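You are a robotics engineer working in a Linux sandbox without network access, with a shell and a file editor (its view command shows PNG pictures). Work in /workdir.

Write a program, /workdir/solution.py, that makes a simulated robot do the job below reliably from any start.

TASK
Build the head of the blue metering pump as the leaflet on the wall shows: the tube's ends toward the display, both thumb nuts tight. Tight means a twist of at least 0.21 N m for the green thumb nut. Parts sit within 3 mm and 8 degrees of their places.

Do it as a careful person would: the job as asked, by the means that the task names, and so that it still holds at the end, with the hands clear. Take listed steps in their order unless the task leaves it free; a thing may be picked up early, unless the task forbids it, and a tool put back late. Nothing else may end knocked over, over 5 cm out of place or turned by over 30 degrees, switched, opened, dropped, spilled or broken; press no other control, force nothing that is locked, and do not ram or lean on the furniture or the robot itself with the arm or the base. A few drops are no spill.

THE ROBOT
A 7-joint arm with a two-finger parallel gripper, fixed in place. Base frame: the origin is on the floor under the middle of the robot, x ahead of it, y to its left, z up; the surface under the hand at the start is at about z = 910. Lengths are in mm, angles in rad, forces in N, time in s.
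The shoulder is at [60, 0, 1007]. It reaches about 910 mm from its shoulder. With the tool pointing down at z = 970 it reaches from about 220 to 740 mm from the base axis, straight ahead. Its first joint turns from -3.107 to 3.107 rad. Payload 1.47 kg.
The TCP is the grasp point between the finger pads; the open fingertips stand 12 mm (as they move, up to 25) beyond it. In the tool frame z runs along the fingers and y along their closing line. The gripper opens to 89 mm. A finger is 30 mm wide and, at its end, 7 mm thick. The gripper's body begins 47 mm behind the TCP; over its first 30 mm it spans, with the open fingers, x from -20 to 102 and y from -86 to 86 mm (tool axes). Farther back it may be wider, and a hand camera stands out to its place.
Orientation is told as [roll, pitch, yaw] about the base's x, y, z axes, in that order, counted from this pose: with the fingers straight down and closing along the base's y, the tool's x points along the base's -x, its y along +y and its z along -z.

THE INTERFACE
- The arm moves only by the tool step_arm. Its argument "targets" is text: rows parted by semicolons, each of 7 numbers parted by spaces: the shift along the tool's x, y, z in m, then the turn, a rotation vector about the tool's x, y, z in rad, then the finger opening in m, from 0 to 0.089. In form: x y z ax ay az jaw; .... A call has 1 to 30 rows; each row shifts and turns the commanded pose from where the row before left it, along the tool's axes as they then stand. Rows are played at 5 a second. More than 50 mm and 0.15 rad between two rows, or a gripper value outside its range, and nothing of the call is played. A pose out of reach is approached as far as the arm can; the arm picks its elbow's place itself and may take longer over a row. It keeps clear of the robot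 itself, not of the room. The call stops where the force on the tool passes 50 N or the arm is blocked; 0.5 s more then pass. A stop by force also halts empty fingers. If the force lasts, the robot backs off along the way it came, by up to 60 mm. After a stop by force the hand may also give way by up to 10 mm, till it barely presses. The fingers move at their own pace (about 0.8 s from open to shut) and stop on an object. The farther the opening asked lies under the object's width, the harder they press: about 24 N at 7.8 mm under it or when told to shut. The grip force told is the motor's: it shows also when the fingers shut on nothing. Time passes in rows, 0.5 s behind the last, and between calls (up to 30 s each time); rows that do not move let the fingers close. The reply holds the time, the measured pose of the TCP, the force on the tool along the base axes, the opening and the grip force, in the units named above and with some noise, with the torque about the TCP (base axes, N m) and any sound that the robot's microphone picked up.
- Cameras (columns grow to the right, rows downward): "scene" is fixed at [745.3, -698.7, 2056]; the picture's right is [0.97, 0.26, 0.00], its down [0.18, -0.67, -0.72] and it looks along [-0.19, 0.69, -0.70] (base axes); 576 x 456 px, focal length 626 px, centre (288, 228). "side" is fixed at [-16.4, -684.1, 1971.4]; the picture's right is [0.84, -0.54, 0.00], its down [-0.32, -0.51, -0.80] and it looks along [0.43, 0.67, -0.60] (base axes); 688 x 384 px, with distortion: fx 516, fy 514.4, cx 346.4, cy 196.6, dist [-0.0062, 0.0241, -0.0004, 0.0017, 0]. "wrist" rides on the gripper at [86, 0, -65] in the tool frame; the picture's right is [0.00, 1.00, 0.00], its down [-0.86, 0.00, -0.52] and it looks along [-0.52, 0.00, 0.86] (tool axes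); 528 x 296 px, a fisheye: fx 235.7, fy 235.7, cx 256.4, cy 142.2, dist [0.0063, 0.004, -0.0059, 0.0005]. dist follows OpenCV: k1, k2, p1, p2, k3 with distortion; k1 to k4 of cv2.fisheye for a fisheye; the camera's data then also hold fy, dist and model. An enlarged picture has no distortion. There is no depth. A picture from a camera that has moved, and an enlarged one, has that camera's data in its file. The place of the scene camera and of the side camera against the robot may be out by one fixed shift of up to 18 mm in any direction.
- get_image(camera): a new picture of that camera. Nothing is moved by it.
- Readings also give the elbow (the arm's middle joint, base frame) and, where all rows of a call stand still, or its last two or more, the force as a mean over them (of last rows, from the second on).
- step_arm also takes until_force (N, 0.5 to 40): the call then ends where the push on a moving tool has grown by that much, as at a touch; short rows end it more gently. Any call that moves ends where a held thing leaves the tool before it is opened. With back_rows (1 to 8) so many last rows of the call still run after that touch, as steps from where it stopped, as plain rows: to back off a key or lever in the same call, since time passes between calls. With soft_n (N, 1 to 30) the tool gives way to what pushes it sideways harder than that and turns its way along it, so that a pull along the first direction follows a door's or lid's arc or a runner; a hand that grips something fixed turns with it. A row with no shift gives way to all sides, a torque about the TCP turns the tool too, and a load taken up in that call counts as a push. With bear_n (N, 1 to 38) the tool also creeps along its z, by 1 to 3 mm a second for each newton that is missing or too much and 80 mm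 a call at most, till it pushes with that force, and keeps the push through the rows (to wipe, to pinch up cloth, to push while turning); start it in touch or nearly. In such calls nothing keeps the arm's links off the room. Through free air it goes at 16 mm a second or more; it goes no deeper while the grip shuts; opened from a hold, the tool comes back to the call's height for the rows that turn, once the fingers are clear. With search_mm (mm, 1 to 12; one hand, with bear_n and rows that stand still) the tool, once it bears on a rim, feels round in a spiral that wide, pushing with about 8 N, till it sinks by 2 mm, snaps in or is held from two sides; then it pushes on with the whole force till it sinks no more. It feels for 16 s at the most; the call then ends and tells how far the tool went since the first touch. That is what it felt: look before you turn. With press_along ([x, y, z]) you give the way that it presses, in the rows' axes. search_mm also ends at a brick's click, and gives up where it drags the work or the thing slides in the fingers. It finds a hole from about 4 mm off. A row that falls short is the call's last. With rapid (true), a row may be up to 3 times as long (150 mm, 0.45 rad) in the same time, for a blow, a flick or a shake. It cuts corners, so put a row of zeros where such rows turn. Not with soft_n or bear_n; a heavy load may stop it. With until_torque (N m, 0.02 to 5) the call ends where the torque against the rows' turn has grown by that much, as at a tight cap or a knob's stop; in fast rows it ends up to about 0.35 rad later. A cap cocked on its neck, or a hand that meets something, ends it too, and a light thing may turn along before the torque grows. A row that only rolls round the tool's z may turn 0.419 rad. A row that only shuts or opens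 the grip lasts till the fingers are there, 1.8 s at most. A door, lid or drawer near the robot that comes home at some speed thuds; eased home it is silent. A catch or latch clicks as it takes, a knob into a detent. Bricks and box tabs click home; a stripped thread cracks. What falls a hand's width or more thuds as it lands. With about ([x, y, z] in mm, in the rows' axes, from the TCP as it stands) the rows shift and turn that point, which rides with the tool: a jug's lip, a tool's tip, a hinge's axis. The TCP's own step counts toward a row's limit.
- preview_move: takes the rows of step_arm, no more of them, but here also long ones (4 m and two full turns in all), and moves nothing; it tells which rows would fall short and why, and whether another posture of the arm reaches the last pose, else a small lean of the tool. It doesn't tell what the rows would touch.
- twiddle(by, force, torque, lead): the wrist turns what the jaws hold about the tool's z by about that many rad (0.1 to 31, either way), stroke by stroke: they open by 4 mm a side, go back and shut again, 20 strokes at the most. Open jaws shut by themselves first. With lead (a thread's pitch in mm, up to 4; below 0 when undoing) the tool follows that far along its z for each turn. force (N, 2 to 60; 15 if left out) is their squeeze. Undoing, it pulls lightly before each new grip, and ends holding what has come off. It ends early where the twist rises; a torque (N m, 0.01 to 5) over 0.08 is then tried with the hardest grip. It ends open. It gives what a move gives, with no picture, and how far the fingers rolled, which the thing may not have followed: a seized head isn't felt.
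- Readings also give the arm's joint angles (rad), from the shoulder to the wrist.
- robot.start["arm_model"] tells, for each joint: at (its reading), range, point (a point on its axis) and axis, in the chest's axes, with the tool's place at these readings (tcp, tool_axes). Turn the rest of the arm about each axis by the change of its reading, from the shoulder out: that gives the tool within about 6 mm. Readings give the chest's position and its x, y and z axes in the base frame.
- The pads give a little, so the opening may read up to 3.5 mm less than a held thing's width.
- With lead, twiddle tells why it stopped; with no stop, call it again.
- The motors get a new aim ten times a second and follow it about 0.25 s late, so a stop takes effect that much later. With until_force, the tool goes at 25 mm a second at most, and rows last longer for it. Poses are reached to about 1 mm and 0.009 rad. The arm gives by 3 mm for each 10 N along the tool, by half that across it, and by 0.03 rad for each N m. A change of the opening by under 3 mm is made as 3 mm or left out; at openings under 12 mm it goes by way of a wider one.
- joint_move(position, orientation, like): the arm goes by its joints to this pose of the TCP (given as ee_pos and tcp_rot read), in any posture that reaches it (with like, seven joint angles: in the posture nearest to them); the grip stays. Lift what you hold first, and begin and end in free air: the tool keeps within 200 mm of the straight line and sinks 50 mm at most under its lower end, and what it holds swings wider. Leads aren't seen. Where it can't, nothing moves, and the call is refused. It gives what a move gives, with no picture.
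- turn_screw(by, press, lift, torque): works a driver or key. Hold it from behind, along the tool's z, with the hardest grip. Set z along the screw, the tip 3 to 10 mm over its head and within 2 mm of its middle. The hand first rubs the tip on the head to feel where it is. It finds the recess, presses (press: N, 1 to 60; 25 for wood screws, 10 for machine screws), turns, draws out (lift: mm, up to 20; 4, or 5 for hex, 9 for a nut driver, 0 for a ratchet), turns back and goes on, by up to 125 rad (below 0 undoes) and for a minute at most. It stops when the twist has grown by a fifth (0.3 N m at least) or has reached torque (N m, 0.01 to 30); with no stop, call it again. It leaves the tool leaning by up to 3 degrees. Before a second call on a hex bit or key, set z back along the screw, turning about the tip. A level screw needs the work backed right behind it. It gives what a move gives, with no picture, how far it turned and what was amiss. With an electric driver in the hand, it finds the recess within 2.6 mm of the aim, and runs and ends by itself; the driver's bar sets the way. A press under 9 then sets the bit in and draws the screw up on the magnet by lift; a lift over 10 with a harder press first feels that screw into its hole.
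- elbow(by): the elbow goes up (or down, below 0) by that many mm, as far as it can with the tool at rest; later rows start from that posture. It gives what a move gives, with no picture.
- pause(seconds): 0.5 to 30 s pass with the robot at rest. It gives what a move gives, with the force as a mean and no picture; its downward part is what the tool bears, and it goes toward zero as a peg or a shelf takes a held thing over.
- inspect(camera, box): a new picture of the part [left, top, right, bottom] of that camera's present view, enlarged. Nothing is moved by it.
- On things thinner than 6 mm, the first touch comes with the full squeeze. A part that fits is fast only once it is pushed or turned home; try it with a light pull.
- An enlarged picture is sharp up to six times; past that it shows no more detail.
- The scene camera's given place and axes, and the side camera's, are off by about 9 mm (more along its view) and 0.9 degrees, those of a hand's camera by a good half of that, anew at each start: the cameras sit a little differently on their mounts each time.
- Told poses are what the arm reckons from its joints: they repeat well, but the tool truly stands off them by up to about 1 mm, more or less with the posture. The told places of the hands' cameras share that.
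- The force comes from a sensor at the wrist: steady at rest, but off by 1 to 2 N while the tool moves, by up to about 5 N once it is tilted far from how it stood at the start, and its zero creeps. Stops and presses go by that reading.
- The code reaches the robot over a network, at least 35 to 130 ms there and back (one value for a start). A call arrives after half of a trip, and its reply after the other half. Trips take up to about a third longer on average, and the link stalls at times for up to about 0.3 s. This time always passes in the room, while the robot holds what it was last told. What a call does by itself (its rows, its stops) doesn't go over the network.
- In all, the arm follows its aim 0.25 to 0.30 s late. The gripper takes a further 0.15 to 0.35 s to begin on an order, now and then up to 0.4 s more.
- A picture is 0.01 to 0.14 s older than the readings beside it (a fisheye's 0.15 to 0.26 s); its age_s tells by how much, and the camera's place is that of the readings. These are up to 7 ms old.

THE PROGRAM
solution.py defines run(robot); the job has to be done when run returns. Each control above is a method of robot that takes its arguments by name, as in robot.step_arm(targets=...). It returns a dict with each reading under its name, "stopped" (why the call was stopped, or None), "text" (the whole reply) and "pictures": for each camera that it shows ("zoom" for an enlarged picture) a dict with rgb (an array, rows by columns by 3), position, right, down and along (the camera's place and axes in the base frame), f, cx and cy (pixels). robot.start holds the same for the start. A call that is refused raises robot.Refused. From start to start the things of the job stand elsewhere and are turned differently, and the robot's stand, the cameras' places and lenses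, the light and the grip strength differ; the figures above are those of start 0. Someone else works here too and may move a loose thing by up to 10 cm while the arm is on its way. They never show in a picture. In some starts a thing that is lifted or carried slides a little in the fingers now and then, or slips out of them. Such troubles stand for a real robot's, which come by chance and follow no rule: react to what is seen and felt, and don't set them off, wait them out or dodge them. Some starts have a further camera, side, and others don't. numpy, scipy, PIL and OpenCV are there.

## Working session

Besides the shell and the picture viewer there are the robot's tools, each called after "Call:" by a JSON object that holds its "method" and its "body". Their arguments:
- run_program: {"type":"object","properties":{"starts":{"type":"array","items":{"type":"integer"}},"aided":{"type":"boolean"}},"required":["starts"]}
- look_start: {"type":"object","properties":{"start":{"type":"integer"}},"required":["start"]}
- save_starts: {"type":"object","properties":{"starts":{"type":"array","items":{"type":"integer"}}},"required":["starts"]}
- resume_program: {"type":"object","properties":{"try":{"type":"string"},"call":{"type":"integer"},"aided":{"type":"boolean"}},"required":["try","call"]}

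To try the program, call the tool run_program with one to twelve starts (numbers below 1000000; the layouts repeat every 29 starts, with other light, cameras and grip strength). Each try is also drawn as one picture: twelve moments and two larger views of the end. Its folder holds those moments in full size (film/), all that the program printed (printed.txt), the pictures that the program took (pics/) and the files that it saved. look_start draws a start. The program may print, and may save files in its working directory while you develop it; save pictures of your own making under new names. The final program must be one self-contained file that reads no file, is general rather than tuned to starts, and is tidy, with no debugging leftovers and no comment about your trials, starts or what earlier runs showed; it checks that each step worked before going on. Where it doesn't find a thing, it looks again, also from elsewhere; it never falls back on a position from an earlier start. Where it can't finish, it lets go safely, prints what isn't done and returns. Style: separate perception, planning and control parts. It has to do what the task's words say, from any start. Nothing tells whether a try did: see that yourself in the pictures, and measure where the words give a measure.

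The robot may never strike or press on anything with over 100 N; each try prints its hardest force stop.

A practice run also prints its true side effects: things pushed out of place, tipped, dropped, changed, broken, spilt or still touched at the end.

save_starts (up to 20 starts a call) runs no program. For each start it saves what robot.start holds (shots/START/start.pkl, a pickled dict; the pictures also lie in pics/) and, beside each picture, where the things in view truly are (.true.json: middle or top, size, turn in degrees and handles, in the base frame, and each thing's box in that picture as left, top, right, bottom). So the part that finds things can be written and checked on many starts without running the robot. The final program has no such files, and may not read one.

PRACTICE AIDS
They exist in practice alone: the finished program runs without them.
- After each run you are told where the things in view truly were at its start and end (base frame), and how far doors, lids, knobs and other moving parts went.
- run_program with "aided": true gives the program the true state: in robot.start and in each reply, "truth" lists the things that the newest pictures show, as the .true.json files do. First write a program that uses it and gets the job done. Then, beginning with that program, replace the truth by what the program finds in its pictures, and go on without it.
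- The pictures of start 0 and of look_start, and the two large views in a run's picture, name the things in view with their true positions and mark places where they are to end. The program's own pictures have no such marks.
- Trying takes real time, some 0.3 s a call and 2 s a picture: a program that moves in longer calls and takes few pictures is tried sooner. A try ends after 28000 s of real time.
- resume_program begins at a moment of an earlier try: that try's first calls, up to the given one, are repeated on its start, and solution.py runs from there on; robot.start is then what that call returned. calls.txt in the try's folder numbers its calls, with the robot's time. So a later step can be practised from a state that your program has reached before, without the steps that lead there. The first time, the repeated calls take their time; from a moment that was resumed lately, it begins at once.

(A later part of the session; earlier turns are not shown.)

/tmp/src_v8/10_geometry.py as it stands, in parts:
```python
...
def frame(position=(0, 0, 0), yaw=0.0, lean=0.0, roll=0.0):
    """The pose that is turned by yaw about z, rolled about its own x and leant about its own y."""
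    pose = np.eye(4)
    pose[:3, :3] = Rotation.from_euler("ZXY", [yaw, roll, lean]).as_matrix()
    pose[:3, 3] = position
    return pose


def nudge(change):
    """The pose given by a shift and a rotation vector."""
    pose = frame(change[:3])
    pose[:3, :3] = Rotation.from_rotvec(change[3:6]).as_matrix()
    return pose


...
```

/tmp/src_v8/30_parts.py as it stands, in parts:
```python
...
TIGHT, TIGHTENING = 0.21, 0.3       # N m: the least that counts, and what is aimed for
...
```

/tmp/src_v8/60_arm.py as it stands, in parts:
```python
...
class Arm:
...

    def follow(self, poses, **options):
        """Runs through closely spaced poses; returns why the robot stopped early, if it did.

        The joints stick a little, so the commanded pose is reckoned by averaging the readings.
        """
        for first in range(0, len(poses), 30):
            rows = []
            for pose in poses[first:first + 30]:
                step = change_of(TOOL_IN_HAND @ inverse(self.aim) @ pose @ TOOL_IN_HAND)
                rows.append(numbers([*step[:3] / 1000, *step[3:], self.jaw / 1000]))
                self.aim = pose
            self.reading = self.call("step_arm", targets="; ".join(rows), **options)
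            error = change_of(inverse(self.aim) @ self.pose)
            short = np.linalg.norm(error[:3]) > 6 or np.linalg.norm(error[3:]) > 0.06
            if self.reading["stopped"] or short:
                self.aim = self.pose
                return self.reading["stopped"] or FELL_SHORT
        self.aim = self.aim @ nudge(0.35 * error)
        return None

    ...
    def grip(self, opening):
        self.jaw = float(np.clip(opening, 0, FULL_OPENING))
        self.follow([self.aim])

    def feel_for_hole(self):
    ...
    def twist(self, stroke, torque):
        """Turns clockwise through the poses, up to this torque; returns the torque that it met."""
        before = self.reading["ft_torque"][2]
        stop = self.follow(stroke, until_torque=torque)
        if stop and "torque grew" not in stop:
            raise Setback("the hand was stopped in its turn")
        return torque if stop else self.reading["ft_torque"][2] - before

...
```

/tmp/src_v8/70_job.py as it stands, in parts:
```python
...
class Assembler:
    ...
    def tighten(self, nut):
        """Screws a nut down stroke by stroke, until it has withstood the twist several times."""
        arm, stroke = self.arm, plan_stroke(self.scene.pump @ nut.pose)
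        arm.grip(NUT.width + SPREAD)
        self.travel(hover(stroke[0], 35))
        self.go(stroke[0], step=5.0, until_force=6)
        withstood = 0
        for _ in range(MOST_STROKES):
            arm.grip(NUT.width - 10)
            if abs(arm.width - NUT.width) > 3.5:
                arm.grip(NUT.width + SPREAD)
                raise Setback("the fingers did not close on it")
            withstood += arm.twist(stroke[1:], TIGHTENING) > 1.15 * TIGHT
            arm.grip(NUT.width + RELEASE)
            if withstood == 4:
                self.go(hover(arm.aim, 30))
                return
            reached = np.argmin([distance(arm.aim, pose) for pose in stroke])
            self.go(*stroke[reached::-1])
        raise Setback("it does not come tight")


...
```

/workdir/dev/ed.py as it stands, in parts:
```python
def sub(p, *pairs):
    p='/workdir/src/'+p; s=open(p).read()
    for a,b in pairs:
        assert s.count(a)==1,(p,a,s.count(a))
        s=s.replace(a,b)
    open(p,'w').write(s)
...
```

```bash
cd /workdir/runs; sed -n 1,60p 059_start109/log.txt | cut -c1-200 | grep -v "refine\|identify"; awk '$1>=170 && $1<=199' 059_start109/joints.txt | cut -c1-220; echo; awk '$1>=520 && $1<=530' 059_start144/joints.txt | cut -c1-220
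```

```text
#1 t=0 survey  at [299.7 -297.8 1186.3 y-0 l-0]
  #37 calibrate: mount=[ 0.5   0.85  2.89  0.26 -0.7   0.39]
  #37 map_bench: pump [449.3 -350.4 977.1 y-45 l-0] cov[672.2 -262.4 930.5 y14 l-0]; cas[527.4 -109.9 924.2 y90 l-0]; rot[265.9 -271.9 923.2 y-22 l-0]; thu[385.8 -220.9 917.1 y-0 l-0]; thu[472.9 -481.
#37 t=37.5 install rotor at [428.1 -335.7 1126.0 y-113 l-0]
  #37 plan_transfer: hand=[265.9 -271.9 933.0 y68 l0] roll=-0.00 wind=-1.03 slack=326 room=15.0 seat=[449.3 -350.4 1000.9 y45 l0]
#45 t=70.4 insert rotor at [266.3 -272.5 933.6 y68 l0]
  #47 fit: plate change=[0.19 0.08 0.11] -0.10 n=75 agree=1.00
  #48 find_in_hand: rotor change=[-0.15 -0.02 -0.05] [-0.03  0.12  0.12] agree=0.76
#55 t=85.5 install roller at [450.0 -350.1 1073.4 y45 l-0]
  #55 plan_transfer: hand=[325.4 -326.9 943.3 y165 l17] roll=0.00 wind=0.63 slack=313 room=15.0 seat=[457.4 -365.9 1021.5 y180 l17]
#62 t=99.6 insert roller at [326.9 -327.4 943.2 y165 l17]
  #64 fit: plate change=[ 0.17 -0.22  0.27] 0.11 n=90 agree=1.00
  #65 find_in_hand: roller change=[0.74 0.09 0.07] [-0.   -0.14 -0.  ] agree=0.81
#72 t=114.0 install roller at [459.1 -366.2 1083.7 y179 l17]
  #72 plan_transfer: hand=[323.5 -403.0 942.4 y45 l-0] roll=-0.00 wind=-1.36 slack=197 room=15.0 seat=[461.2 -341.9 1020.8 y60 l-0]
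#79 t=127.6 insert roller at [323.0 -403.2 941.9 y45 l0]
  #81 fit: plate change=[-0.17 -0.08 -0.14] -0.08 n=95 agree=1.00
  #82 find_in_hand: roller change=[ 0.16 -0.26 -0.06] [ 0.   -0.1  -0.01] agree=0.84
#89 t=143.1 install roller at [461.2 -342.0 1082.3 y60 l-0]
  #89 plan_transfer: hand=[460.4 -203.6 943.2 y75 l9] roll=0.00 wind=-1.36 slack=234 room=15.0 seat=[435.9 -331.7 1021.5 y60 l9]
#96 t=155.3 insert roller at [460.7 -204.5 944.4 y75 l8]
  #98 fit: plate change=[-0.    0.1   0.15] -0.04 n=98 agree=1.00
  #99 find_in_hand: roller change=[ 0.36 -0.03  0.05] [-0.01 -0.14 -0.  ] agree=0.80
#106 t=170.5 install roller at [436.1 -331.1 1084.8 y60 l9]
  #106 plan_transfer: hand=[319.1 -483.5 942.5 y30 l0] roll=0.00 wind=-1.54 slack=136 room=15.0 seat=[433.8 -365.9 1020.8 y45 l-0]
#113 t=182.5 insert roller at [318.8 -484.1 942.5 y30 l0]
  #115 fit: plate change=[-0.25 -0.12  0.01] 0.07 n=96 agree=0.97
  #116 find_in_hand: roller change=[ 0.08  0.17 -0.14] [-0.01 -0.14 -0.  ] agree=0.87
#123 t=198.2 install cassette at [433.4 -366.5 1083.4 y45 l0]
  #123 plan_transfer: hand=[532.1 -172.4 946.0 y90 l-0] roll=0.00 wind=-1.23 slack=177 room=15.0 seat=[489.9 -302.9 1014.3 y-135 l0]
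#130 t=210.2 insert cassette at [532.2 -172.6 946.0 y90 l0]
  #133 fit: plate change=[0.69 0.79 0.17] 0.19 n=61 agree=1.00
  #134 find_in_hand: cassette change=[0.47 0.26 0.03] [-0.02  0.01  0.09] agree=0.79
#141 t=231.9 install cover at [490.6 -301.5 1086.7 y-135 l-0]
  #141 plan_transfer: hand=[669.0 -263.2 946.2 y14 l-9] roll=-0.00 wind=-2.49 slack=56 room=15.0 seat=[447.6 -352.1 1026.5 y45 l-9]
#149 t=249.2 insert cover at [670.0 -262.8 946.8 y13 l-9]
  #151 fit: plate change=[-0.26 -0.81 -0.21] -0.29 n=41 agree=1.00
  #152 find_in_hand: cover change=[-0.28 -0.39 -2.44] [ 0.03 -1.02 -0.  ] agree=0.94
#159 t=266.5 install thumb nut at [447.6 -351.7 1072.1 y45 l-8]
170 step [413.6, -388.2, 1067.6] [0.002, 0.007, 2.361] [-0.951, 0.157, 0.133, 1.566, -0.021, 1.414, -0.037] [121.9, -75.3, 1287.9] 27.2 
171 step [412.6, -389.1, 1065.6] [0.002, 0.007, 2.361] [-0.953, 0.155, 0.131, 1.573, -0.021, 1.407, -0.038] [121.9, -75.3, 1287.9] 27.2 
172 step [412.6, -388.9, 1063.4] [-0.002, -0.002, 2.351] [-0.951, 0.162, 0.131, 1.569, -0.021, 1.414, -0.03] [123.0, -76.0, 1287.9] 27.2 
173 step [412.6, -388.6, 1056.8] [-0.002, -0.003, 2.353] [-0.949, 0.161, 0.127, 1.588, -0.019, 1.396, -0.03] [123.0, -76.0, 1287.9] 27.2 stopped in row 10: the force on the tool changed by as much as was asked; the comma
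174 step [410.0, -387.0, 1046.4] [0.01, 0.019, 2.36] [-0.925, 0.131, 0.101, 1.66, -0.023, 1.332, -0.037] [118.0, -69.0, 1291.0] 26.8 
175 step [410.0, -387.0, 1046.3] [0.011, 0.017, 2.36] [-0.925, 0.131, 0.101, 1.66, -0.023, 1.332, -0.037] [118.0, -69.0, 1291.0] 26.8 
176 step [410.0, -387.0, 1046.3] [0.009, 0.019, 2.358] [-0.925, 0.131, 0.099, 1.66, -0.021, 1.332, -0.037] [118.0, -69.0, 1291.0] 26.8 
177 step [409.9, -387.0, 1046.3] [0.009, 0.019, 2.358] [-0.925, 0.131, 0.099, 1.662, -0.021, 1.332, -0.038] [118.0, -69.0, 1291.0] 36.0 
178 step [410.7, -386.1, 1074.4] [0.007, 0.01, 2.358] [-0.918, 0.141, 0.096, 1.566, -0.019, 1.424, -0.037] [121.0, -71.1, 1289.9] 36.0 
180 step [410.7, -386.1, 1074.4] [0.007, 0.01, 2.358] [-0.918, 0.141, 0.096, 1.566, -0.019, 1.424, -0.037] [121.0, -71.1, 1289.9] 40.0 
181 step [412.3, -387.7, 1081.4] [-0.002, 0.0, 3.009] [-0.939, 0.164, 0.12, 1.513, -0.019, 1.466, -0.688] [124.0, -75.8, 1287.9] 40.0 
182 step [412.5, -387.5, 1046.9] [-0.002, 0.0, 3.009] [-0.935, 0.155, 0.113, 1.623, -0.017, 1.365, -0.688] [122.1, -74.9, 1288.1] 40.0 
183 step [412.5, -387.6, 1047.0] [-0.002, 0.0, 3.009] [-0.937, 0.155, 0.113, 1.623, -0.017, 1.365, -0.688] [122.1, -74.9, 1288.1] 27.6 
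184 step [410.0, -389.8, 1046.9] [-0.002, 0.003, 1.599] [-0.836, 0.15, -0.003, 1.63, -0.002, 1.358, 0.703] [123.9, -70.9, 1289.2] 27.6 
185 step [409.9, -389.8, 1047.0] [-0.002, 0.003, 1.597] [-0.836, 0.15, -0.003, 1.63, 0.0, 1.356, 0.705] [123.9, -70.9, 1289.2] 36.4 
186 step [413.6, -386.3, 1048.2] [0.002, 0.0, 3.014] [-0.881, 0.152, 0.058, 1.623, -0.01, 1.365, -0.695] [123.9, -72.0, 1288.9] 36.4 
187 step [413.3, -387.5, 1048.3] [0.005, 0.0, 3.012] [-0.881, 0.152, 0.058, 1.623, -0.012, 1.363, -0.693] [123.9, -72.0, 1288.9] 27.2 
188 step [409.9, -390.4, 1048.0] [0.003, 0.005, 1.608] [-0.784, 0.154, -0.058, 1.621, 0.003, 1.363, 0.693] [125.9, -70.1, 1289.1] 27.2 
189 step [409.8, -390.5, 1048.1] [0.003, 0.005, 1.606] [-0.785, 0.154, -0.058, 1.621, 0.003, 1.365, 0.693] [126.0, -71.2, 1287.9] 36.4 
190 step [414.7, -385.3, 1048.2] [-0.005, -0.002, 3.013] [-0.834, 0.157, 0.009, 1.616, 0.002, 1.374, -0.698] [126.0, -72.0, 1288.1] 36.4 
191 step [414.2, -387.6, 1048.6] [0.0, 0.0, 3.011] [-0.836, 0.157, 0.005, 1.614, 0.0, 1.368, -0.698] [126.0, -72.0, 1288.1] 27.2 
192 step [409.2, -390.9, 1048.2] [0.0, 0.004, 1.6] [-0.744, 0.154, -0.106, 1.623, 0.014, 1.363, 0.691] [127.1, -69.1, 1288.7] 26.8 
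193 step [409.2, -390.9, 1048.3] [0.0, 0.005, 1.6] [-0.744, 0.154, -0.106, 1.623, 0.014, 1.363, 0.689] [127.1, -69.1, 1288.7] 36.4 
194 step [414.8, -383.8, 1048.1] [-0.009, 0.004, 3.012] [-0.796, 0.152, -0.037, 1.623, 0.016, 1.368, -0.705] [125.9, -70.0, 1289.0] 36.4 
195 step [413.5, -387.3, 1048.7] [-0.002, 0.005, 3.009] [-0.798, 0.154, -0.04, 1.621, 0.012, 1.365, -0.707] [125.9, -70.0, 1289.0] 28.0 
196 step [409.1, -391.1, 1048.4] [0.004, 0.005, 1.607] [-0.703, 0.155, -0.15, 1.621, 0.017, 1.367, 0.679] [129.0, -67.9, 1287.9] 28.0 
197 step [409.0, -391.1, 1048.4] [0.004, 0.005, 1.607] [-0.703, 0.155, -0.15, 1.62, 0.017, 1.367, 0.679] [128.9, -69.1, 1288.0] 35.6 
198 step [416.3, -383.1, 1047.8] [-0.007, -0.004, 3.018] [-0.756, 0.157, -0.075, 1.616, 0.016, 1.375, -0.709] [128.0, -69.9, 1287.9] 36.0 
199 step [415.5, -383.9, 1210.0] [-0.009, -0.004, 3.016] [-0.773, 0.393, -0.093, 0.798, 0.042, 1.96, -0.717] [171.0, -114.9, 1258.0] 35.6 

520 step [305.1, 625.7, 1046.9] [0.0, 0.197, -2.653] [1.138, 0.641, 0.192, 0.965, -0.257, 1.408, 0.82] [142.0, 201.1, 1211.1] 36.4 
521 step [320.2, 620.7, 1047.5] [0.011, 0.199, -1.257] [0.866, 0.67, 0.485, 0.974, -0.185, 1.389, -0.632] [182.9, 182.1, 1208.1] 36.4 
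522 step [316.2, 620.8, 1048.0] [0.007, 0.199, -1.251] [0.867, 0.668, 0.489, 0.977, -0.183, 1.393, -0.634] [181.9, 182.3, 1207.9] 27.7 
523 step [305.6, 625.7, 1047.5] [0.0, 0.197, -2.648] [1.138, 0.644, 0.192, 0.96, -0.258, 1.41, 0.813] [141.9, 201.0, 1209.9] 27.4 
524 step [305.5, 625.7, 1047.5] [0.0, 0.197, -2.648] [1.138, 0.642, 0.192, 0.962, -0.258, 1.41, 0.813] [142.0, 201.1, 1211.0] 36.4 
525 step [320.1, 621.3, 1046.9] [0.007, 0.202, -1.26] [0.864, 0.67, 0.485, 0.977, -0.18, 1.386, -0.63] [183.0, 181.9, 1208.1] 36.4 
526 step [316.4, 620.8, 1047.4] [0.0, 0.201, -1.255] [0.866, 0.67, 0.489, 0.977, -0.178, 1.391, -0.632] [183.0, 181.9, 1208.1] 27.4 
527 step [305.0, 625.7, 1047.1] [0.0, 0.199, -2.653] [1.14, 0.641, 0.19, 0.967, -0.258, 1.407, 0.82] [142.0, 201.0, 1211.0] 26.6 
528 step [304.9, 625.7, 1047.1] [0.0, 0.199, -2.653] [1.14, 0.639, 0.19, 0.969, -0.258, 1.407, 0.82] [140.9, 201.1, 1210.9] 36.4 
529 step [320.5, 620.8, 1047.6] [0.005, 0.195, -1.258] [0.871, 0.679, 0.483, 0.958, -0.185, 1.401, -0.632] [182.9, 184.1, 1206.0] 36.4 
530 step [313.8, 606.5, 1209.7] [0.143, 0.359, -1.25] [0.909, 0.592, 0.494, 0.677, -0.183, 1.545, -0.618] [164.2, 174.2, 1225.0] 36.4 
```

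```bash
cd /workdir/runs; awk '$1>=470 && $1<=482' 059_start113/joints.txt | cut -c1-220; grep -n "LANDING\|lay badly\|set_down\|STOP\|plan_transfer: hand.*roll=-\?0\.[1-9]" 059_start115/log.txt | grep -v until_torque | cut -c1-220; grep -n -A12 "install cover" 059_start115/log.txt | cut -c1-220
```

```text
470 step [312.6, 486.4, 1048.9] [-0.002, 0.0, -2.749] [-1.276, -0.374, 2.173, 1.496, 0.309, 1.435, 0.496] [61.9, 141.1, 1269.2] 36.4 
471 step [312.8, 486.3, 1048.6] [0.0, -0.002, -1.351] [-1.424, -0.316, 2.379, 1.497, 0.218, 1.417, -0.845] [76.9, 131.1, 1273.8] 36.4 
472 step [312.6, 486.3, 1048.6] [-0.002, -0.002, -1.351] [-1.424, -0.316, 2.379, 1.497, 0.218, 1.419, -0.845] [76.9, 131.1, 1273.8] 27.5 
473 step [312.4, 486.4, 1048.4] [0.0, -0.002, -2.749] [-1.302, -0.361, 2.21, 1.496, 0.291, 1.431, 0.506] [64.9, 139.0, 1270.0] 27.5 
474 step [312.4, 486.3, 1048.4] [0.0, -0.002, -2.749] [-1.3, -0.363, 2.21, 1.496, 0.291, 1.431, 0.506] [65.2, 140.2, 1269.9] 35.6 
475 step [312.6, 486.9, 1048.3] [0.0, 0.002, -1.347] [-1.417, -0.316, 2.37, 1.499, 0.223, 1.414, -0.85] [76.9, 131.0, 1273.8] 35.6 
476 step [312.5, 486.9, 1048.3] [0.0, 0.002, -1.347] [-1.417, -0.318, 2.37, 1.499, 0.223, 1.414, -0.85] [76.9, 131.0, 1273.8] 28.1 
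477 step [313.2, 486.1, 1048.1] [0.002, 0.002, -2.749] [-1.299, -0.363, 2.208, 1.496, 0.29, 1.428, 0.506] [65.0, 140.0, 1270.1] 28.1 
478 step [313.2, 486.1, 1048.1] [0.002, 0.002, -2.749] [-1.299, -0.363, 2.208, 1.496, 0.29, 1.429, 0.506] [65.0, 140.0, 1270.1] 36.0 
479 step [312.5, 486.1, 1048.9] [0.002, 0.002, -1.353] [-1.414, -0.312, 2.37, 1.503, 0.22, 1.412, -0.845] [76.9, 130.2, 1274.1] 36.0 
480 step [312.5, 486.1, 1048.9] [0.002, 0.002, -1.353] [-1.414, -0.312, 2.37, 1.504, 0.218, 1.41, -0.843] [76.9, 130.2, 1274.1] 27.2 
481 step [313.5, 487.0, 1055.0] [-0.004, 0.003, -2.752] [-1.283, -0.374, 2.176, 1.477, 0.307, 1.447, 0.499] [62.8, 142.0, 1269.2] 18.0 stopped in row 12: the held thing left the tool; the commanded pose is now the measur
482 step [311.9, 481.7, 1210.1] [-0.014, 0.025, -2.753] [-1.66, -0.578, 2.201, 0.658, 0.524, 2.028, 0.501] [119.1, 181.1, 1236.1] 18.0 
29:  #111 t=172.7 elbo  STOP=None  [365.9, 599.2, 1084.0] w=26.9 F=[0.1, -0.3, -0.2]
54:  #162 plan_transfer: hand=[113.9 698.5 940.6 y161 l-0] roll=-0.15 wind=-1.82 slack=29 room=15.0 LANDING=[475.3 418.8 940.7 y-90 l-0]
57:#169 t=275.4 set_down  at [114.9 697.2 941.1 y161 l0]
58:  #172 t=286.1 step until_force=4 STOP=stopped in row 8: the force on the tool changed by as much as was aske  [476.4, 418.2, 948.2] w=34.0 F=[0.0, 0.0, -0.6]
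59:cassette: it lay badly, so it was first laid anew
71:  #224 t=373.1 step until_force=5 STOP=stopped in row 16: the force on the tool changed by as much as was ask  [396.7, 535.3, 1044.5] w=34.0 F=[0.1, 0.3, 0.9]
72:  #225 t=379.0 step bear_n=6 search_mm=3 STOP=stopped in row 2: it sank and bears again, or is held from two sides  [396.0, 536.4, 1014.8] w=34.0 F=[1.2, -1.0, 0.0]
73:  #226 t=380.4 step soft_n=1.5 STOP=None  [396.0, 536.4, 1014.7] w=34.0 F=[0.5, -0.6, 0.0]
76:  #231 t=385.9 elbo  STOP=None  [396.3, 536.8, 1087.5] w=41.6 F=[-0.3, 0.0, 0.3]
77:  #231 plan_transfer: hand=[312.9 782.3 945.3 y-82 l37] roll=-0.00 wind=0.46 slack=8 room=0.7 LANDING=False
81:#239 t=410.9 set_down  at [313.4 781.5 946.1 y-82 l37]
82:cover: it lay badly, so it was first laid anew
88:  #276 plan_transfer: hand=[320.9 753.1 944.0 y-70 l26] roll=0.20 wind=0.67 slack=12 room=6.9 seat=[370.6 565.7 1023.8 y-45 l26]
121:  #452 t=842.5 step until_force=5 STOP=stopped in row 12: the force on the tool changed by as much as was ask  [310.2, 625.7, 1049.3] w=27.1 F=[-0.5, 0.3, 0.4]
75:#230 t=384.7 install cover at [395.6 536.3 1086.6 y135 l-26]
76-  #231 t=385.9 elbo  STOP=None  [396.3, 536.8, 1087.5] w=41.6 F=[-0.3, 0.0, 0.3]
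77-  #231 plan_transfer: hand=[312.9 782.3 945.3 y-82 l37] roll=-0.00 wind=0.46 slack=8 room=0.7 LANDING=False
78-  LOW ELBOW 234 [203.1, 243.0, 1102.1]
79-  #235 identify: cover off=[ 0.37 -0.61] at [313.43 780.7  930.9 ] tilt=0 agree=1.00
80-  #238 refine: cover off=[-0.22 -0.08 -0.39] agree=1.00
81-#239 t=410.9 set_down  at [313.4 781.5 946.1 y-82 l37]
82-cover: it lay badly, so it was first laid anew
83-#240 t=412.1 let_go  at [313.3 781.4 944.4 y-82 l37]
84-#241 t=414.7 survey  at [294.9 726.5 1210.1 y-84 l44]
85-  #276 calibrate: mount=[ 2.53  4.11 -6.23  0.71 -0.47  0.32]
86-  #276 map_bench: pump [348.7 591.2 977.5 y45 l-0] cov[312.1 785.6 930.8 y-70 l0]; thu[317.9 466.0 917.6 y0 l-0]; thu[334.6 301.0 917.5 y0 l-0]
87:#276 t=450.0 install cover at [324.0 541.0 1124.0 y-7 l0]
88-  #276 plan_transfer: hand=[320.9 753.1 944.0 y-70 l26] roll=0.20 wind=0.67 slack=12 room=6.9 seat=[370.6 565.7 1023.8 y-45 l26]
89-  LOW ELBOW 278 [107.9, 268.0, 1127.0]
90-  #279 identify: cover off=[ 0.78 -0.63] at [312.93 785.01 930.02] tilt=0 agree=1.00
91-  #282 refine: cover off=[ 0.24  0.17 -0.08] agree=1.00
92-#283 t=485.9 insert cover at [322.5 752.8 944.6 y-71 l26]
93-  #285 fit: plate change=[ 0.22 -0.25 -0.  ] 0.02 n=31 agree=1.00
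94-  #286 find_in_hand: cover change=[-0.32 -0.57  0.09] [-0.09  0.2   0.39] agree=0.96
95-  #293 refine: cover off=[ 0.25 -0.54 -0.38] agree=0.80
96-#293 t=502.7 install thumb nut at [366.6 561.4 1067.3 y-45 l26]
97-  #293 plan_transfer: hand=[310.7 464.0 939.7 y-165 l17] roll=-0.00 wind=-0.81 slack=208 room=13.9 seat=[380.1 549.9 1043.6 y-150 l17]
98-  #296 identify: thumb nut off=[ 0.44 -0.42] at [318.3  465.54 917.5 ] tilt=0 agree=0.85
99-  #299 refine: thumb nut off=[-0.09 -0.1  -0.06] agree=0.76
```

```bash
cd /workdir/runs; python3 - <<'E'
import glob,re
for d in sorted(glob.glob('05[469]_start*')):
    out=[]
    for l in open(d+'/log.txt'):
        if 'twists' in l:
            f=[int(x) for x in re.findall(r'/(\d+)',l)]
            if len(f)>3: out.append(f"n={len(f)} lean={re.findall(r'lean=(\S+)',l)} mean={sum(f)/len(f):.1f} max={max(f)}")
    print(d,' | '.join(out))
E
```

```text
054_start0 n=28 lean=['-0.0'] mean=2.3 max=4 | n=27 lean=['-0.0'] mean=4.5 max=7
054_start1 n=28 lean=['-0.0'] mean=1.4 max=3 | n=28 lean=['-0.0'] mean=1.3 max=3
054_start15 n=28 lean=['-0.0'] mean=1.4 max=4 | n=27 lean=['-0.0'] mean=2.6 max=5
054_start17 n=28 lean=['-0.0'] mean=3.6 max=6 | n=28 lean=['-0.0'] mean=2.2 max=3
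054_start18 n=28 lean=['-0.0'] mean=2.8 max=4 | n=28 lean=['0.1'] mean=2.2 max=4
054_start2 n=28 lean=['-0.0'] mean=1.9 max=4 | n=28 lean=['-0.0'] mean=2.0 max=6
054_start24 n=28 lean=['-0.0'] mean=2.2 max=5 | n=28 lean=['0.2'] mean=3.2 max=5
054_start28 n=28 lean=['-0.0'] mean=2.9 max=5 | n=28 lean=['0.2'] mean=2.3 max=4
054_start3 n=28 lean=['-0.0'] mean=3.6 max=6 | n=28 lean=['-0.0'] mean=4.3 max=7
054_start4 n=28 lean=['-0.0'] mean=1.7 max=3 | n=28 lean=['-0.0'] mean=2.5 max=4
054_start5 n=29 lean=['-0.0'] mean=2.2 max=4 | n=28 lean=['-0.0'] mean=3.8 max=5
054_start6 n=28 lean=['-0.0'] mean=2.6 max=5 | n=28 lean=['-0.0'] mean=2.4 max=4
056_start100 n=28 lean=['-0.0'] mean=1.1 max=4 | n=28 lean=['-0.0'] mean=3.1 max=6
056_start101 n=28 lean=['-0.0'] mean=1.5 max=4 | n=28 lean=['-0.0'] mean=2.4 max=3
056_start103 n=28 lean=['-0.0'] mean=2.5 max=4 | n=27 lean=['-0.0'] mean=1.8 max=5
056_start106 n=28 lean=['-0.0'] mean=1.8 max=4 | n=28 lean=['-0.0'] mean=2.7 max=4
056_start82 
056_start86 
056_start94 n=27 lean=['-0.0'] mean=1.6 max=4 | n=27 lean=['-0.0'] mean=2.4 max=4
056_start95 n=28 lean=['-0.0'] mean=3.9 max=6 | n=28 lean=['-0.0'] mean=6.4 max=10
056_start96 n=28 lean=['-0.0'] mean=1.8 max=4 | n=27 lean=['-0.0'] mean=2.7 max=4
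056_start97 n=28 lean=['-0.0'] mean=2.6 max=4 | n=28 lean=['-0.0'] mean=3.6 max=6
056_start98 n=28 lean=['-0.0'] mean=2.2 max=4 | n=28 lean=['-0.0'] mean=2.5 max=3
056_start99 n=28 lean=['-0.0'] mean=2.0 max=3 | n=28 lean=['-0.0'] mean=2.4 max=4
059_start107 n=28 lean=['-0.0'] mean=6.1 max=8 | n=28 lean=['-0.0'] mean=2.1 max=4
059_start108 n=28 lean=['-0.0'] mean=1.8 max=4 | n=28 lean=['-0.0'] mean=2.6 max=5
059_start109 n=29 lean=['-0.0'] mean=2.3 max=10 | n=28 lean=['-0.0'] mean=3.6 max=4
059_start110 n=28 lean=['-0.0'] mean=3.0 max=5 | n=28 lean=['-0.0'] mean=1.2 max=4
059_start111 n=28 lean=['-0.0'] mean=2.2 max=4 | n=28 lean=['0.2'] mean=2.6 max=5
059_start112 n=27 lean=['-0.0'] mean=5.8 max=10 | n=27 lean=['-0.0'] mean=5.9 max=9
059_start113 n=28 lean=['-0.0'] mean=3.2 max=5 | n=26 lean=[] mean=1.9 max=5
059_start114 n=28 lean=['-0.0'] mean=2.7 max=4 | n=28 lean=['-0.0'] mean=1.1 max=3
059_start115 n=28 lean=['-0.0'] mean=3.4 max=5 | n=28 lean=['0.2'] mean=1.9 max=5
059_start134 n=28 lean=['-0.0'] mean=2.2 max=5 | n=28 lean=['0.1'] mean=3.3 max=6
059_start140 n=28 lean=['-0.0'] mean=2.4 max=4 | n=27 lean=['0.2'] mean=2.4 max=5
059_start144 n=28 lean=['-0.0'] mean=3.8 max=6 | n=35 lean=['0.2'] mean=5.3 max=8
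```

```bash
cd /workdir; cat src/00_head.py src/10_geometry.py src/20_robot_model.py; cat dev/res.py
```

```text
"""Builds the head of the metering pump: rotor, four rollers, cassette, cover, two thumb nuts.

Lengths are in mm, angles in rad. Poses are 4 x 4 matrices in the base frame. The hand frame is
the tool frame turned over: z runs up the wrist, y along the closing line, the camera sits at -x.
"""
from copy import copy
from dataclasses import dataclass, replace
from itertools import product

import cv2
import numpy as np
from scipy import ndimage
from scipy.spatial.transform import Rotation

PI = np.pi
PATIENCE = 9                # setbacks in a row after which a step is given up


class Setback(Exception):
    """A step did not work; looking again and repeating it may help."""


# ==================================================================================================
# Geometry
# ==================================================================================================

def frame(position=(0, 0, 0), yaw=0.0, lean=0.0, roll=0.0):
    """The pose that is turned by yaw about z, rolled about its own x and leant about its own y."""
    pose = np.eye(4)
    pose[:3, :3] = Rotation.from_euler("ZXY", [yaw, roll, lean]).as_matrix()
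    pose[:3, 3] = position
    return pose


def nudge(change):
    """The pose given by a shift and a rotation vector."""
    pose = frame(change[:3])
    pose[:3, :3] = Rotation.from_rotvec(change[3:6]).as_matrix()
    return pose


def change_of(pose):
    return np.r_[pose[:3, 3], Rotation.from_matrix(pose[:3, :3]).as_rotvec()]


def yaw_of(pose):
    return np.arctan2(-pose[0, 1], pose[1, 1])


def slant_of(pose):
    """Its lean and its roll."""
    return np.array([np.arctan2(-pose[2, 0], pose[2, 2]), np.arcsin(np.clip(pose[2, 1], -1, 1))])


def raised(pose, height):
    return frame((0, 0, height)) @ pose


def apply(pose, points):
    return np.asarray(points) @ pose[:3, :3].T + pose[:3, 3]


def inverse(pose):
    return np.linalg.inv(pose)


def wrap(angle, period=2 * PI):
    return (angle + period / 2) % period - period / 2


def gap(a, b):
    """Level distance between two poses."""
    return np.linalg.norm(a[:2, 3] - b[:2, 3])


def distance(a, b):
    """How far apart two poses are, with a turn counted by the way it makes 60 mm off its axis."""
    return np.linalg.norm(change_of(inverse(a) @ b) * (1, 1, 1, 60, 60, 60))


def box_distance(points, boxes):
    """Distance from each point to the nearest box (lower corner, upper corner); < 0 inside."""
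    nearest = np.full(len(points), np.inf)
    for low, high in boxes:
        out = np.maximum(low - points, points - high)
        away = np.linalg.norm(np.maximum(out, 0), axis=1) + np.minimum(out.max(axis=1), 0)
        nearest = np.minimum(nearest, away)
    return nearest


def screened(eye, points, boxes):
    """Which points are hidden from the eye by one of the boxes."""
    hidden = np.zeros(len(points), bool)
    sight = points - eye + 1e-9
    for low, high in boxes:
        a, b = (low - eye) / sight, (high - eye) / sight
        enter, leave = np.minimum(a, b).max(axis=1), np.maximum(a, b).min(axis=1)
        hidden |= (enter < leave) & (enter < 1) & (leave > 0)
    return hidden


def pierces(eye, points, radius, bottom, top):
    """Which lines of sight through the points pass through a drum about the z axis."""
    sight = points - eye + 1e-9
    ends = (np.array([bottom, top]) - eye[2]) / sight[:, 2:]
    nearest = -(sight[:, :2] @ eye[:2]) / (sight[:, :2] ** 2).sum(axis=1)
    nearest = np.clip(nearest, ends.min(axis=1), ends.max(axis=1))
    return np.linalg.norm(eye[:2] + nearest[:, None] * sight[:, :2], axis=1) < radius


# ==================================================================================================
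# The robot's build
# ==================================================================================================

TOOL_IN_HAND = np.diag([-1.0, 1.0, -1.0, 1.0])
SHOULDER = np.array([60.0, 0.0, 1007.0])
UPPER_ARM, FOREARM, FOREARM_KINK = 297.7, 351.2, 0.22
ARM_SPAN = 642.0            # shoulder to wrist centre, with the elbow not quite straight
WRIST_LENGTH, WRIST_OFFSET = 246.8, 76.0
MAST_SIDE = 1.62            # with the wrist farther left, the forearm nears the robot's own mast
FULL_OPENING = 89.0
CAMERA = (-86.0, 0.0, 65.0)
PALM = np.array([(-42, -52, 42), (38, 52, 150)])
LEANS = np.linspace(-0.55, 0.75, 14)    # within these the hand's body stays off the bench
SKIM = 1.5                  # how closely the fingertips may come to a surface


def finger_reach(opening):
    """How far the fingertips stand beyond the TCP."""
    return np.interp(opening, [19, 28, 40, 56, 70, 89], [25.3, 25.2, 24.3, 22, 19, 12.5])


def tip_height(hand, opening):
    """Height of the fingertips' lowest corner."""
    outer = opening / 2 + 7
    corners = list(product((-15, 15), (-outer, outer), [-finger_reach(opening)]))
    return apply(hand, corners)[:, 2].min()


def backed_off(hand, height):
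    """The hand drawn up in the plane of its pads, which so pass what lies between them."""
    closing = hand[:3, 1]
    return frame(height * ((0, 0, 1) - closing[2] * closing) / (1 - closing[2] ** 2)) @ hand


def finger_boxes(opening):
    half, tip = opening / 2, -finger_reach(opening)
    boxes = []
    for depth, outer, low, high in ((16, half + 8, tip, tip + 11),
                                    (16, half + 16, tip + 11, tip + 42),
                                    (18, half + 37, tip + 42, tip + 62),
                                    (18, 57 + 0.36 * opening, tip + 62, 75)):
        boxes += [[(-depth, half, low), (depth, outer, high)],
                  [(-depth, -outer, low), (depth, -half, high)]]
    return np.array(boxes)


def hand_boxes(opening):
    """Fingers, body, motor, camera and wrist, in the hand frame."""
    return np.concatenate([finger_boxes(opening), [PALM,
                                                   [(30, -18, 75), (58, 18, 128)],
                                                   [(-112, -16, 47), (-38, 16, 130)],
                                                   [(-50, -50, 150), (50, 50, 290)]]])


def azimuth(position):
    return np.arctan2(position[1] - SHOULDER[1], position[0] - SHOULDER[0])


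def outward(position):
    return np.array([np.cos(azimuth(position)), np.sin(azimuth(position)), 0.0])


def stretch(hand):
    """The way from the shoulder to the wrist's centre, which stands off the hand's axis."""
    up = hand[:3, 2]
    way = hand[:3, 3] + WRIST_LENGTH * up - SHOULDER
    across = way - up * (way @ up)
    return way - WRIST_OFFSET * across / np.linalg.norm(across)


def slack(hand):
    """How much of the arm's reach this pose of the hand leaves unused; < 0 if out of reach."""
    return ARM_SPAN - np.linalg.norm(stretch(hand))


def within_reach(hand):
    """The pose, drawn toward the robot if it lies beyond the arm's reach."""
    for _ in range(60):
        if slack(hand) > -1:
            break
        hand = frame(-5 * outward(hand[:3, 3])) @ hand
    return hand


def tipped(hand):
    """The pose, swung about the fingertips toward the robot if it lies beyond the arm's reach."""
    if slack(hand) >= 0:
        return hand
    beyond = finger_reach(FULL_OPENING / 2)
    tips = apply(hand, (0, 0, -beyond))
    way, axis = tips - SHOULDER, np.cross(tips - SHOULDER, hand[:3, 2])
    far, wrist = np.linalg.norm(way), np.hypot(WRIST_LENGTH + beyond, WRIST_OFFSET)
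    needed = np.arccos(max((ARM_SPAN ** 2 - far ** 2 - wrist ** 2) / (2 * far * wrist), -1))
    present = np.arccos(way @ hand[:3, 2] / far) + np.arcsin(WRIST_OFFSET / wrist)
    return nudge([*tips, *(needed - present) * axis / np.linalg.norm(axis)]) @ frame(-tips) @ hand


def wrist_bend(hand):
    """The sine of the angle by which the hand points down from the forearm, with the elbow up."""
    way = stretch(hand)
    span = np.clip(np.linalg.norm(way), 100, ARM_SPAN)
    corner = np.arccos((span ** 2 + FOREARM ** 2 - UPPER_ARM ** 2) / (2 * span * FOREARM))
    dip = corner + FOREARM_KINK - np.arctan2(way[2], np.hypot(way[0], way[1]))
    return frame(yaw=np.arctan2(way[1], way[0]), lean=dip)[:3, 2] @ hand[:3, 2]


def winding(hand):
    """The hand's yaw against the arm's plane; the last joint is in mid range where this is 0."""
    return wrap(yaw_of(hand) - azimuth(hand[:3, 3]) - PI)


"""python3 res.py run:call ... [extra.py]: builds solution.py for resuming those runs at those calls."""
import sys,pickle,numpy as np,mod
table={}
for arg in [a for a in sys.argv[1:] if ':' in a]:
    run,call=arg.split(':'); call=int(call)
    st=pickle.load(open(f'/workdir/runs/{run}/states.pkl','rb'))
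    k=max(n for n in st if n<=call); s=st[k][2]
    t=[float(l.split()[1]) for l in open(f'/workdir/runs/{run}/calls.txt') if l.split()[0]==str(call)][0]
    table[t]=(call,[(p[1],p[2].tolist()) for p in s['fitted']])
    print(arg,t,'fitted',[p[1] for p in s['fitted']])
txt=f'''
_TABLE={table}
_init=Assembler.__init__
def _preset(self,robot):
    call,fitted=_TABLE[min(_TABLE,key=lambda t:abs(t-robot.start['time_s']))]
    robot.n=call
    _init(self,robot)
    K={{k.name:k for k in KINDS}}
    self.fitted=[Part(K[n],np.array(T)) for n,T in fitted]
    self.arm.move(*climb(self.arm.aim, BENCH_HEIGHT + 300))
Assembler.__init__=_preset
'''
open('/tmp/res_part.py','w').write(txt)
open('/workdir/solution.py','w').write(mod.source(['/tmp/res_part.py',*[a for a in sys.argv[1:] if ':' not in a],'/workdir/dev/log.py']))
```

```bash
cd /workdir/dev; cat > /tmp/p1.py <<'E'
from ed import *
sub('60_arm.py',
('''    def follow(self, poses, **options):
        """Runs through closely spaced poses; returns why the robot stopped early, if it did.

        The joints stick a little, so the commanded pose is reckoned by averaging the readings.
        """''','''    def follow(self, poses, free=True, **options):
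        """Runs through closely spaced poses; returns why the robot stopped early, if it did.

        The joints stick a little, so the commanded pose is reckoned by averaging the readings
        that are taken while nothing holds the hand.
        """'''),
('''        self.aim = self.aim @ nudge(0.35 * error)
''','''        if free:
            self.aim = self.aim @ nudge(0.35 * error)
'''),
('''        self.follow([self.aim])
''','''        self.follow([self.aim], free=False)
'''),
('''self.follow(stroke, until_torque=torque)''','''self.follow(stroke, free=False, until_torque=torque)'''))
sub('70_job.py',
('''> 1.15 * TIGHT
''','''> 1.15 * TIGHT
            drawn = (arm.pose - arm.aim)[:3, 3]     # the nut draws the hand toward its true axis
            stroke = [frame(drawn * (0.5, 0.5, 0)) @ pose for pose in stroke]
'''))
E
cat ed.py; PYTHONPATH=. python3 /tmp/p1.py; diff -r /tmp/src_v8 ../src
cat > /tmp/off.py <<'E'
_ps=plan_stroke
def plan_stroke(nut): return _ps(frame((2.2,-1.5,0))@nut)
E
grep -n "tighten" ../runs/059_start112/log.txt ../runs/059_start109/log.txt; python3 res.py 059_start109:179 059_start144:410 /tmp/off.py
```

```text
def sub(p, *pairs):
    p='/workdir/src/'+p; s=open(p).read()
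    for a,b in pairs:
        assert s.count(a)==1,(p,a,s.count(a))
        s=s.replace(a,b)
    open(p,'w').write(s)
def between(p,a,b,new):
    p='/workdir/src/'+p; s=open(p).read()
    i=s.index(a); j=s.index(b,i) if b else len(s)
    open(p,'w').write(s[:i]+new+s[j:])
diff -r /tmp/src_v8/60_arm.py ../src/60_arm.py
46c46
<     def follow(self, poses, **options):
---
>     def follow(self, poses, free=True, **options):
49c49,50
<         The joints stick a little, so the commanded pose is reckoned by averaging the readings.
---
>         The joints stick a little, so the commanded pose is reckoned by averaging the readings
>         that are taken while nothing holds the hand.
63c64,65
<         self.aim = self.aim @ nudge(0.35 * error)
---
>         if free:
>             self.aim = self.aim @ nudge(0.35 * error)
88c90
<         self.follow([self.aim])
---
>         self.follow([self.aim], free=False)
99c101
<         stop = self.follow(stroke, until_torque=torque)
---
>         stop = self.follow(stroke, free=False, until_torque=torque)
diff -r /tmp/src_v8/70_job.py ../src/70_job.py
271a272,273
>             drawn = (arm.pose - arm.aim)[:3, 3]     # the nut draws the hand toward its true axis
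>             stroke = [frame(drawn * (0.5, 0.5, 0)) @ pose for pose in stroke]
../runs/059_start112/log.txt:81:#220 t=387.4 tighten thumb nut at [465.1 17.3 1078.6 y-135 l0]
../runs/059_start112/log.txt:101:#365 t=715.5 tighten thumb nut at [466.5 123.1 1078.6 y165 l-0]
../runs/059_start109/log.txt:71:#179 t=317.1 tighten thumb nut at [410.7 -386.1 1074.4 y135 l1]
../runs/059_start109/log.txt:79:#234 t=399.0 tighten thumb nut at [427.3 -332.7 1123.7 y-113 l0]
../runs/059_start109/log.txt:97:#367 t=705.2 tighten thumb nut at [482.0 -312.0 1078.5 y147 l8]
059_start109:179 317.2 fitted ['rotor', 'roller', 'roller', 'roller', 'roller', 'cassette', 'cover']
059_start144:410 744.7 fitted ['rotor', 'roller', 'roller', 'roller', 'roller', 'cassette', 'cover', 'thumb nut']
```

Call:
{"method": "resume_program", "body": {"try": "059_start109", "call": 179}}

```text
start 109: the program ran to its end; ended at 969 s after 316 calls; force stops 0; side effects: none; picture: runs/060_start109/film.png
truly, at the start (base frame, mm): yellow pump rotor middle [266.0, -272.0, 924.0], turned 68.0 degrees; pump roller middle [328.0, -397.0, 919.0], turned 40.0 degrees; pump roller middle [319.0, -483.0, 919.0], turned -27.0 degrees; pump roller middle [459.0, -207.0, 919.0], turned 161.0 degrees; pump roller middle [333.0, -329.0, 919.0], turned -176.0 degrees; red tube cassette middle [526.0, -110.0, 925.0], turned 90.0 degrees; clear pump cover middle [672.0, -263.0, 931.0], turned -166.0 degrees; green thumb nut middle [386.0, -221.0, 918.0], turned -81.0 degrees; green thumb nut middle [472.0, -480.0, 918.0], turned 169.0 degrees; metering pump middle [449.0, -350.0, 971.0], turned -135.0 degrees; dirty beaker middle [276.0, -615.0, 946.0], turned -75.0 degrees; medium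 measuring cylinder middle [587.0, -544.0, 1010.0], turned -135.0 degrees
truly, at the end (base frame, mm): yellow pump rotor middle [448.0, -350.0, 992.0], turned 44.0 degrees; pump roller middle [464.0, -335.0, 997.0], turned 46.0 degrees; pump roller middle [432.0, -365.0, 997.0], turned -11.0 degrees; pump roller middle [433.0, -335.0, 997.0], turned 143.0 degrees; pump roller middle [463.0, -366.0, 997.0], turned -167.0 degrees; red tube cassette middle [449.0, -351.0, 993.0], turned -136.0 degrees; clear pump cover middle [448.0, -351.0, 1011.0], turned -136.0 degrees; green thumb nut middle [486.0, -313.0, 1022.0], turned -112.0 degrees; green thumb nut middle [410.0, -387.0, 1022.0], turned 175.0 degrees; metering pump middle [448.0, -350.0, 971.0], turned -136.0 degrees; medium measuring cylinder middle [587.0, -544.0, 1010.0], turned -135.0 degrees; cover rest middle [672.0, -263.0, 919.0], turned -166.0 degrees; kitchen scale tare button middle [692.0, -388.0, 929.0], slid to -0.0 (shut 0.0, open 2.0); leaflet middle [834.0, -572.0, 1285.0], turned -135.0 degrees; kitchen scale middle [792.0, -410.0, 919.0], turned -135.0 degrees; reagent bottle cap middle [679.0, -665.0, 1040.0], turned -143.0 degrees
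truly, parts that move: kitchen scale tare button slides from 0 (shut) to 2 (open) mm: -0 at the start, -0 to -0 on the way, -0 at the end
The pump head is built.
```

Call:
{"method": "resume_program", "body": {"try": "059_start144", "call": 410}}

```text
start 144: the program ran to its end; ended at 1151 s after 219 calls; force stops 0; side effects: none; picture: runs/061_start144/film.png
truly, at the start (base frame, mm): yellow pump rotor middle [138.0, 500.0, 924.0], turned -41.0 degrees; pump roller middle [531.0, 373.0, 919.0], turned -165.0 degrees; pump roller middle [396.0, 409.0, 919.0], turned -129.0 degrees; pump roller middle [436.0, 391.0, 919.0], turned 145.0 degrees; pump roller middle [422.0, 478.0, 919.0], turned -52.0 degrees; red tube cassette middle [173.0, 674.0, 925.0], turned 161.0 degrees; clear pump cover middle [314.0, 781.0, 931.0], turned -45.0 degrees; green thumb nut middle [319.0, 465.0, 918.0], turned -13.0 degrees; green thumb nut middle [335.0, 300.0, 918.0], turned 147.0 degrees; metering pump middle [350.0, 591.0, 971.0], turned -45.0 degrees
truly, at the end (base frame, mm): yellow pump rotor middle [349.0, 590.0, 992.0], turned -44.0 degrees; pump roller middle [364.0, 575.0, 997.0], turned 152.0 degrees; pump roller middle [333.0, 606.0, 997.0], turned -141.0 degrees; pump roller middle [334.0, 575.0, 997.0], turned 164.0 degrees; pump roller middle [364.0, 606.0, 997.0], turned -32.0 degrees; red tube cassette middle [350.0, 591.0, 993.0], turned -44.0 degrees; clear pump cover middle [349.0, 590.0, 1011.0], turned -44.0 degrees; green thumb nut middle [387.0, 554.0, 1022.0], turned -16.0 degrees; green thumb nut middle [311.0, 627.0, 1022.0], turned 142.0 degrees; metering pump middle [349.0, 590.0, 971.0], turned -44.0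 degrees; cover rest middle [314.0, 781.0, 919.0], turned -45.0 degrees; medium measuring cylinder middle [544.0, 729.0, 1010.0], turned -45.0 degrees; kitchen scale tare button middle [388.0, 834.0, 929.0], slid to -0.0 (shut 0.0, open 2.0); leaflet middle [572.0, 976.0, 1285.0], turned -45.0 degrees; kitchen scale middle [410.0, 934.0, 919.0], turned -45.0 degrees; reagent bottle cap middle [664.0, 821.0, 1040.0], turned -53.0 degrees
truly, parts that move: kitchen scale tare button slides from 0 (shut) to 2 (open) mm: -0 at the start, -0 to -0 on the way, -0 at the end; top wide drawer slides from 0 (shut) to 420 (open) mm: 0 at the start, 0 to 0 on the way, 0 at the end; middle wide drawer slides from 0 (shut) to 420 (open) mm: 0 at the start, 0 to 0 on the way, 0 at the end
thumb nut: it is not seen at its seat | The pump head is built.
```

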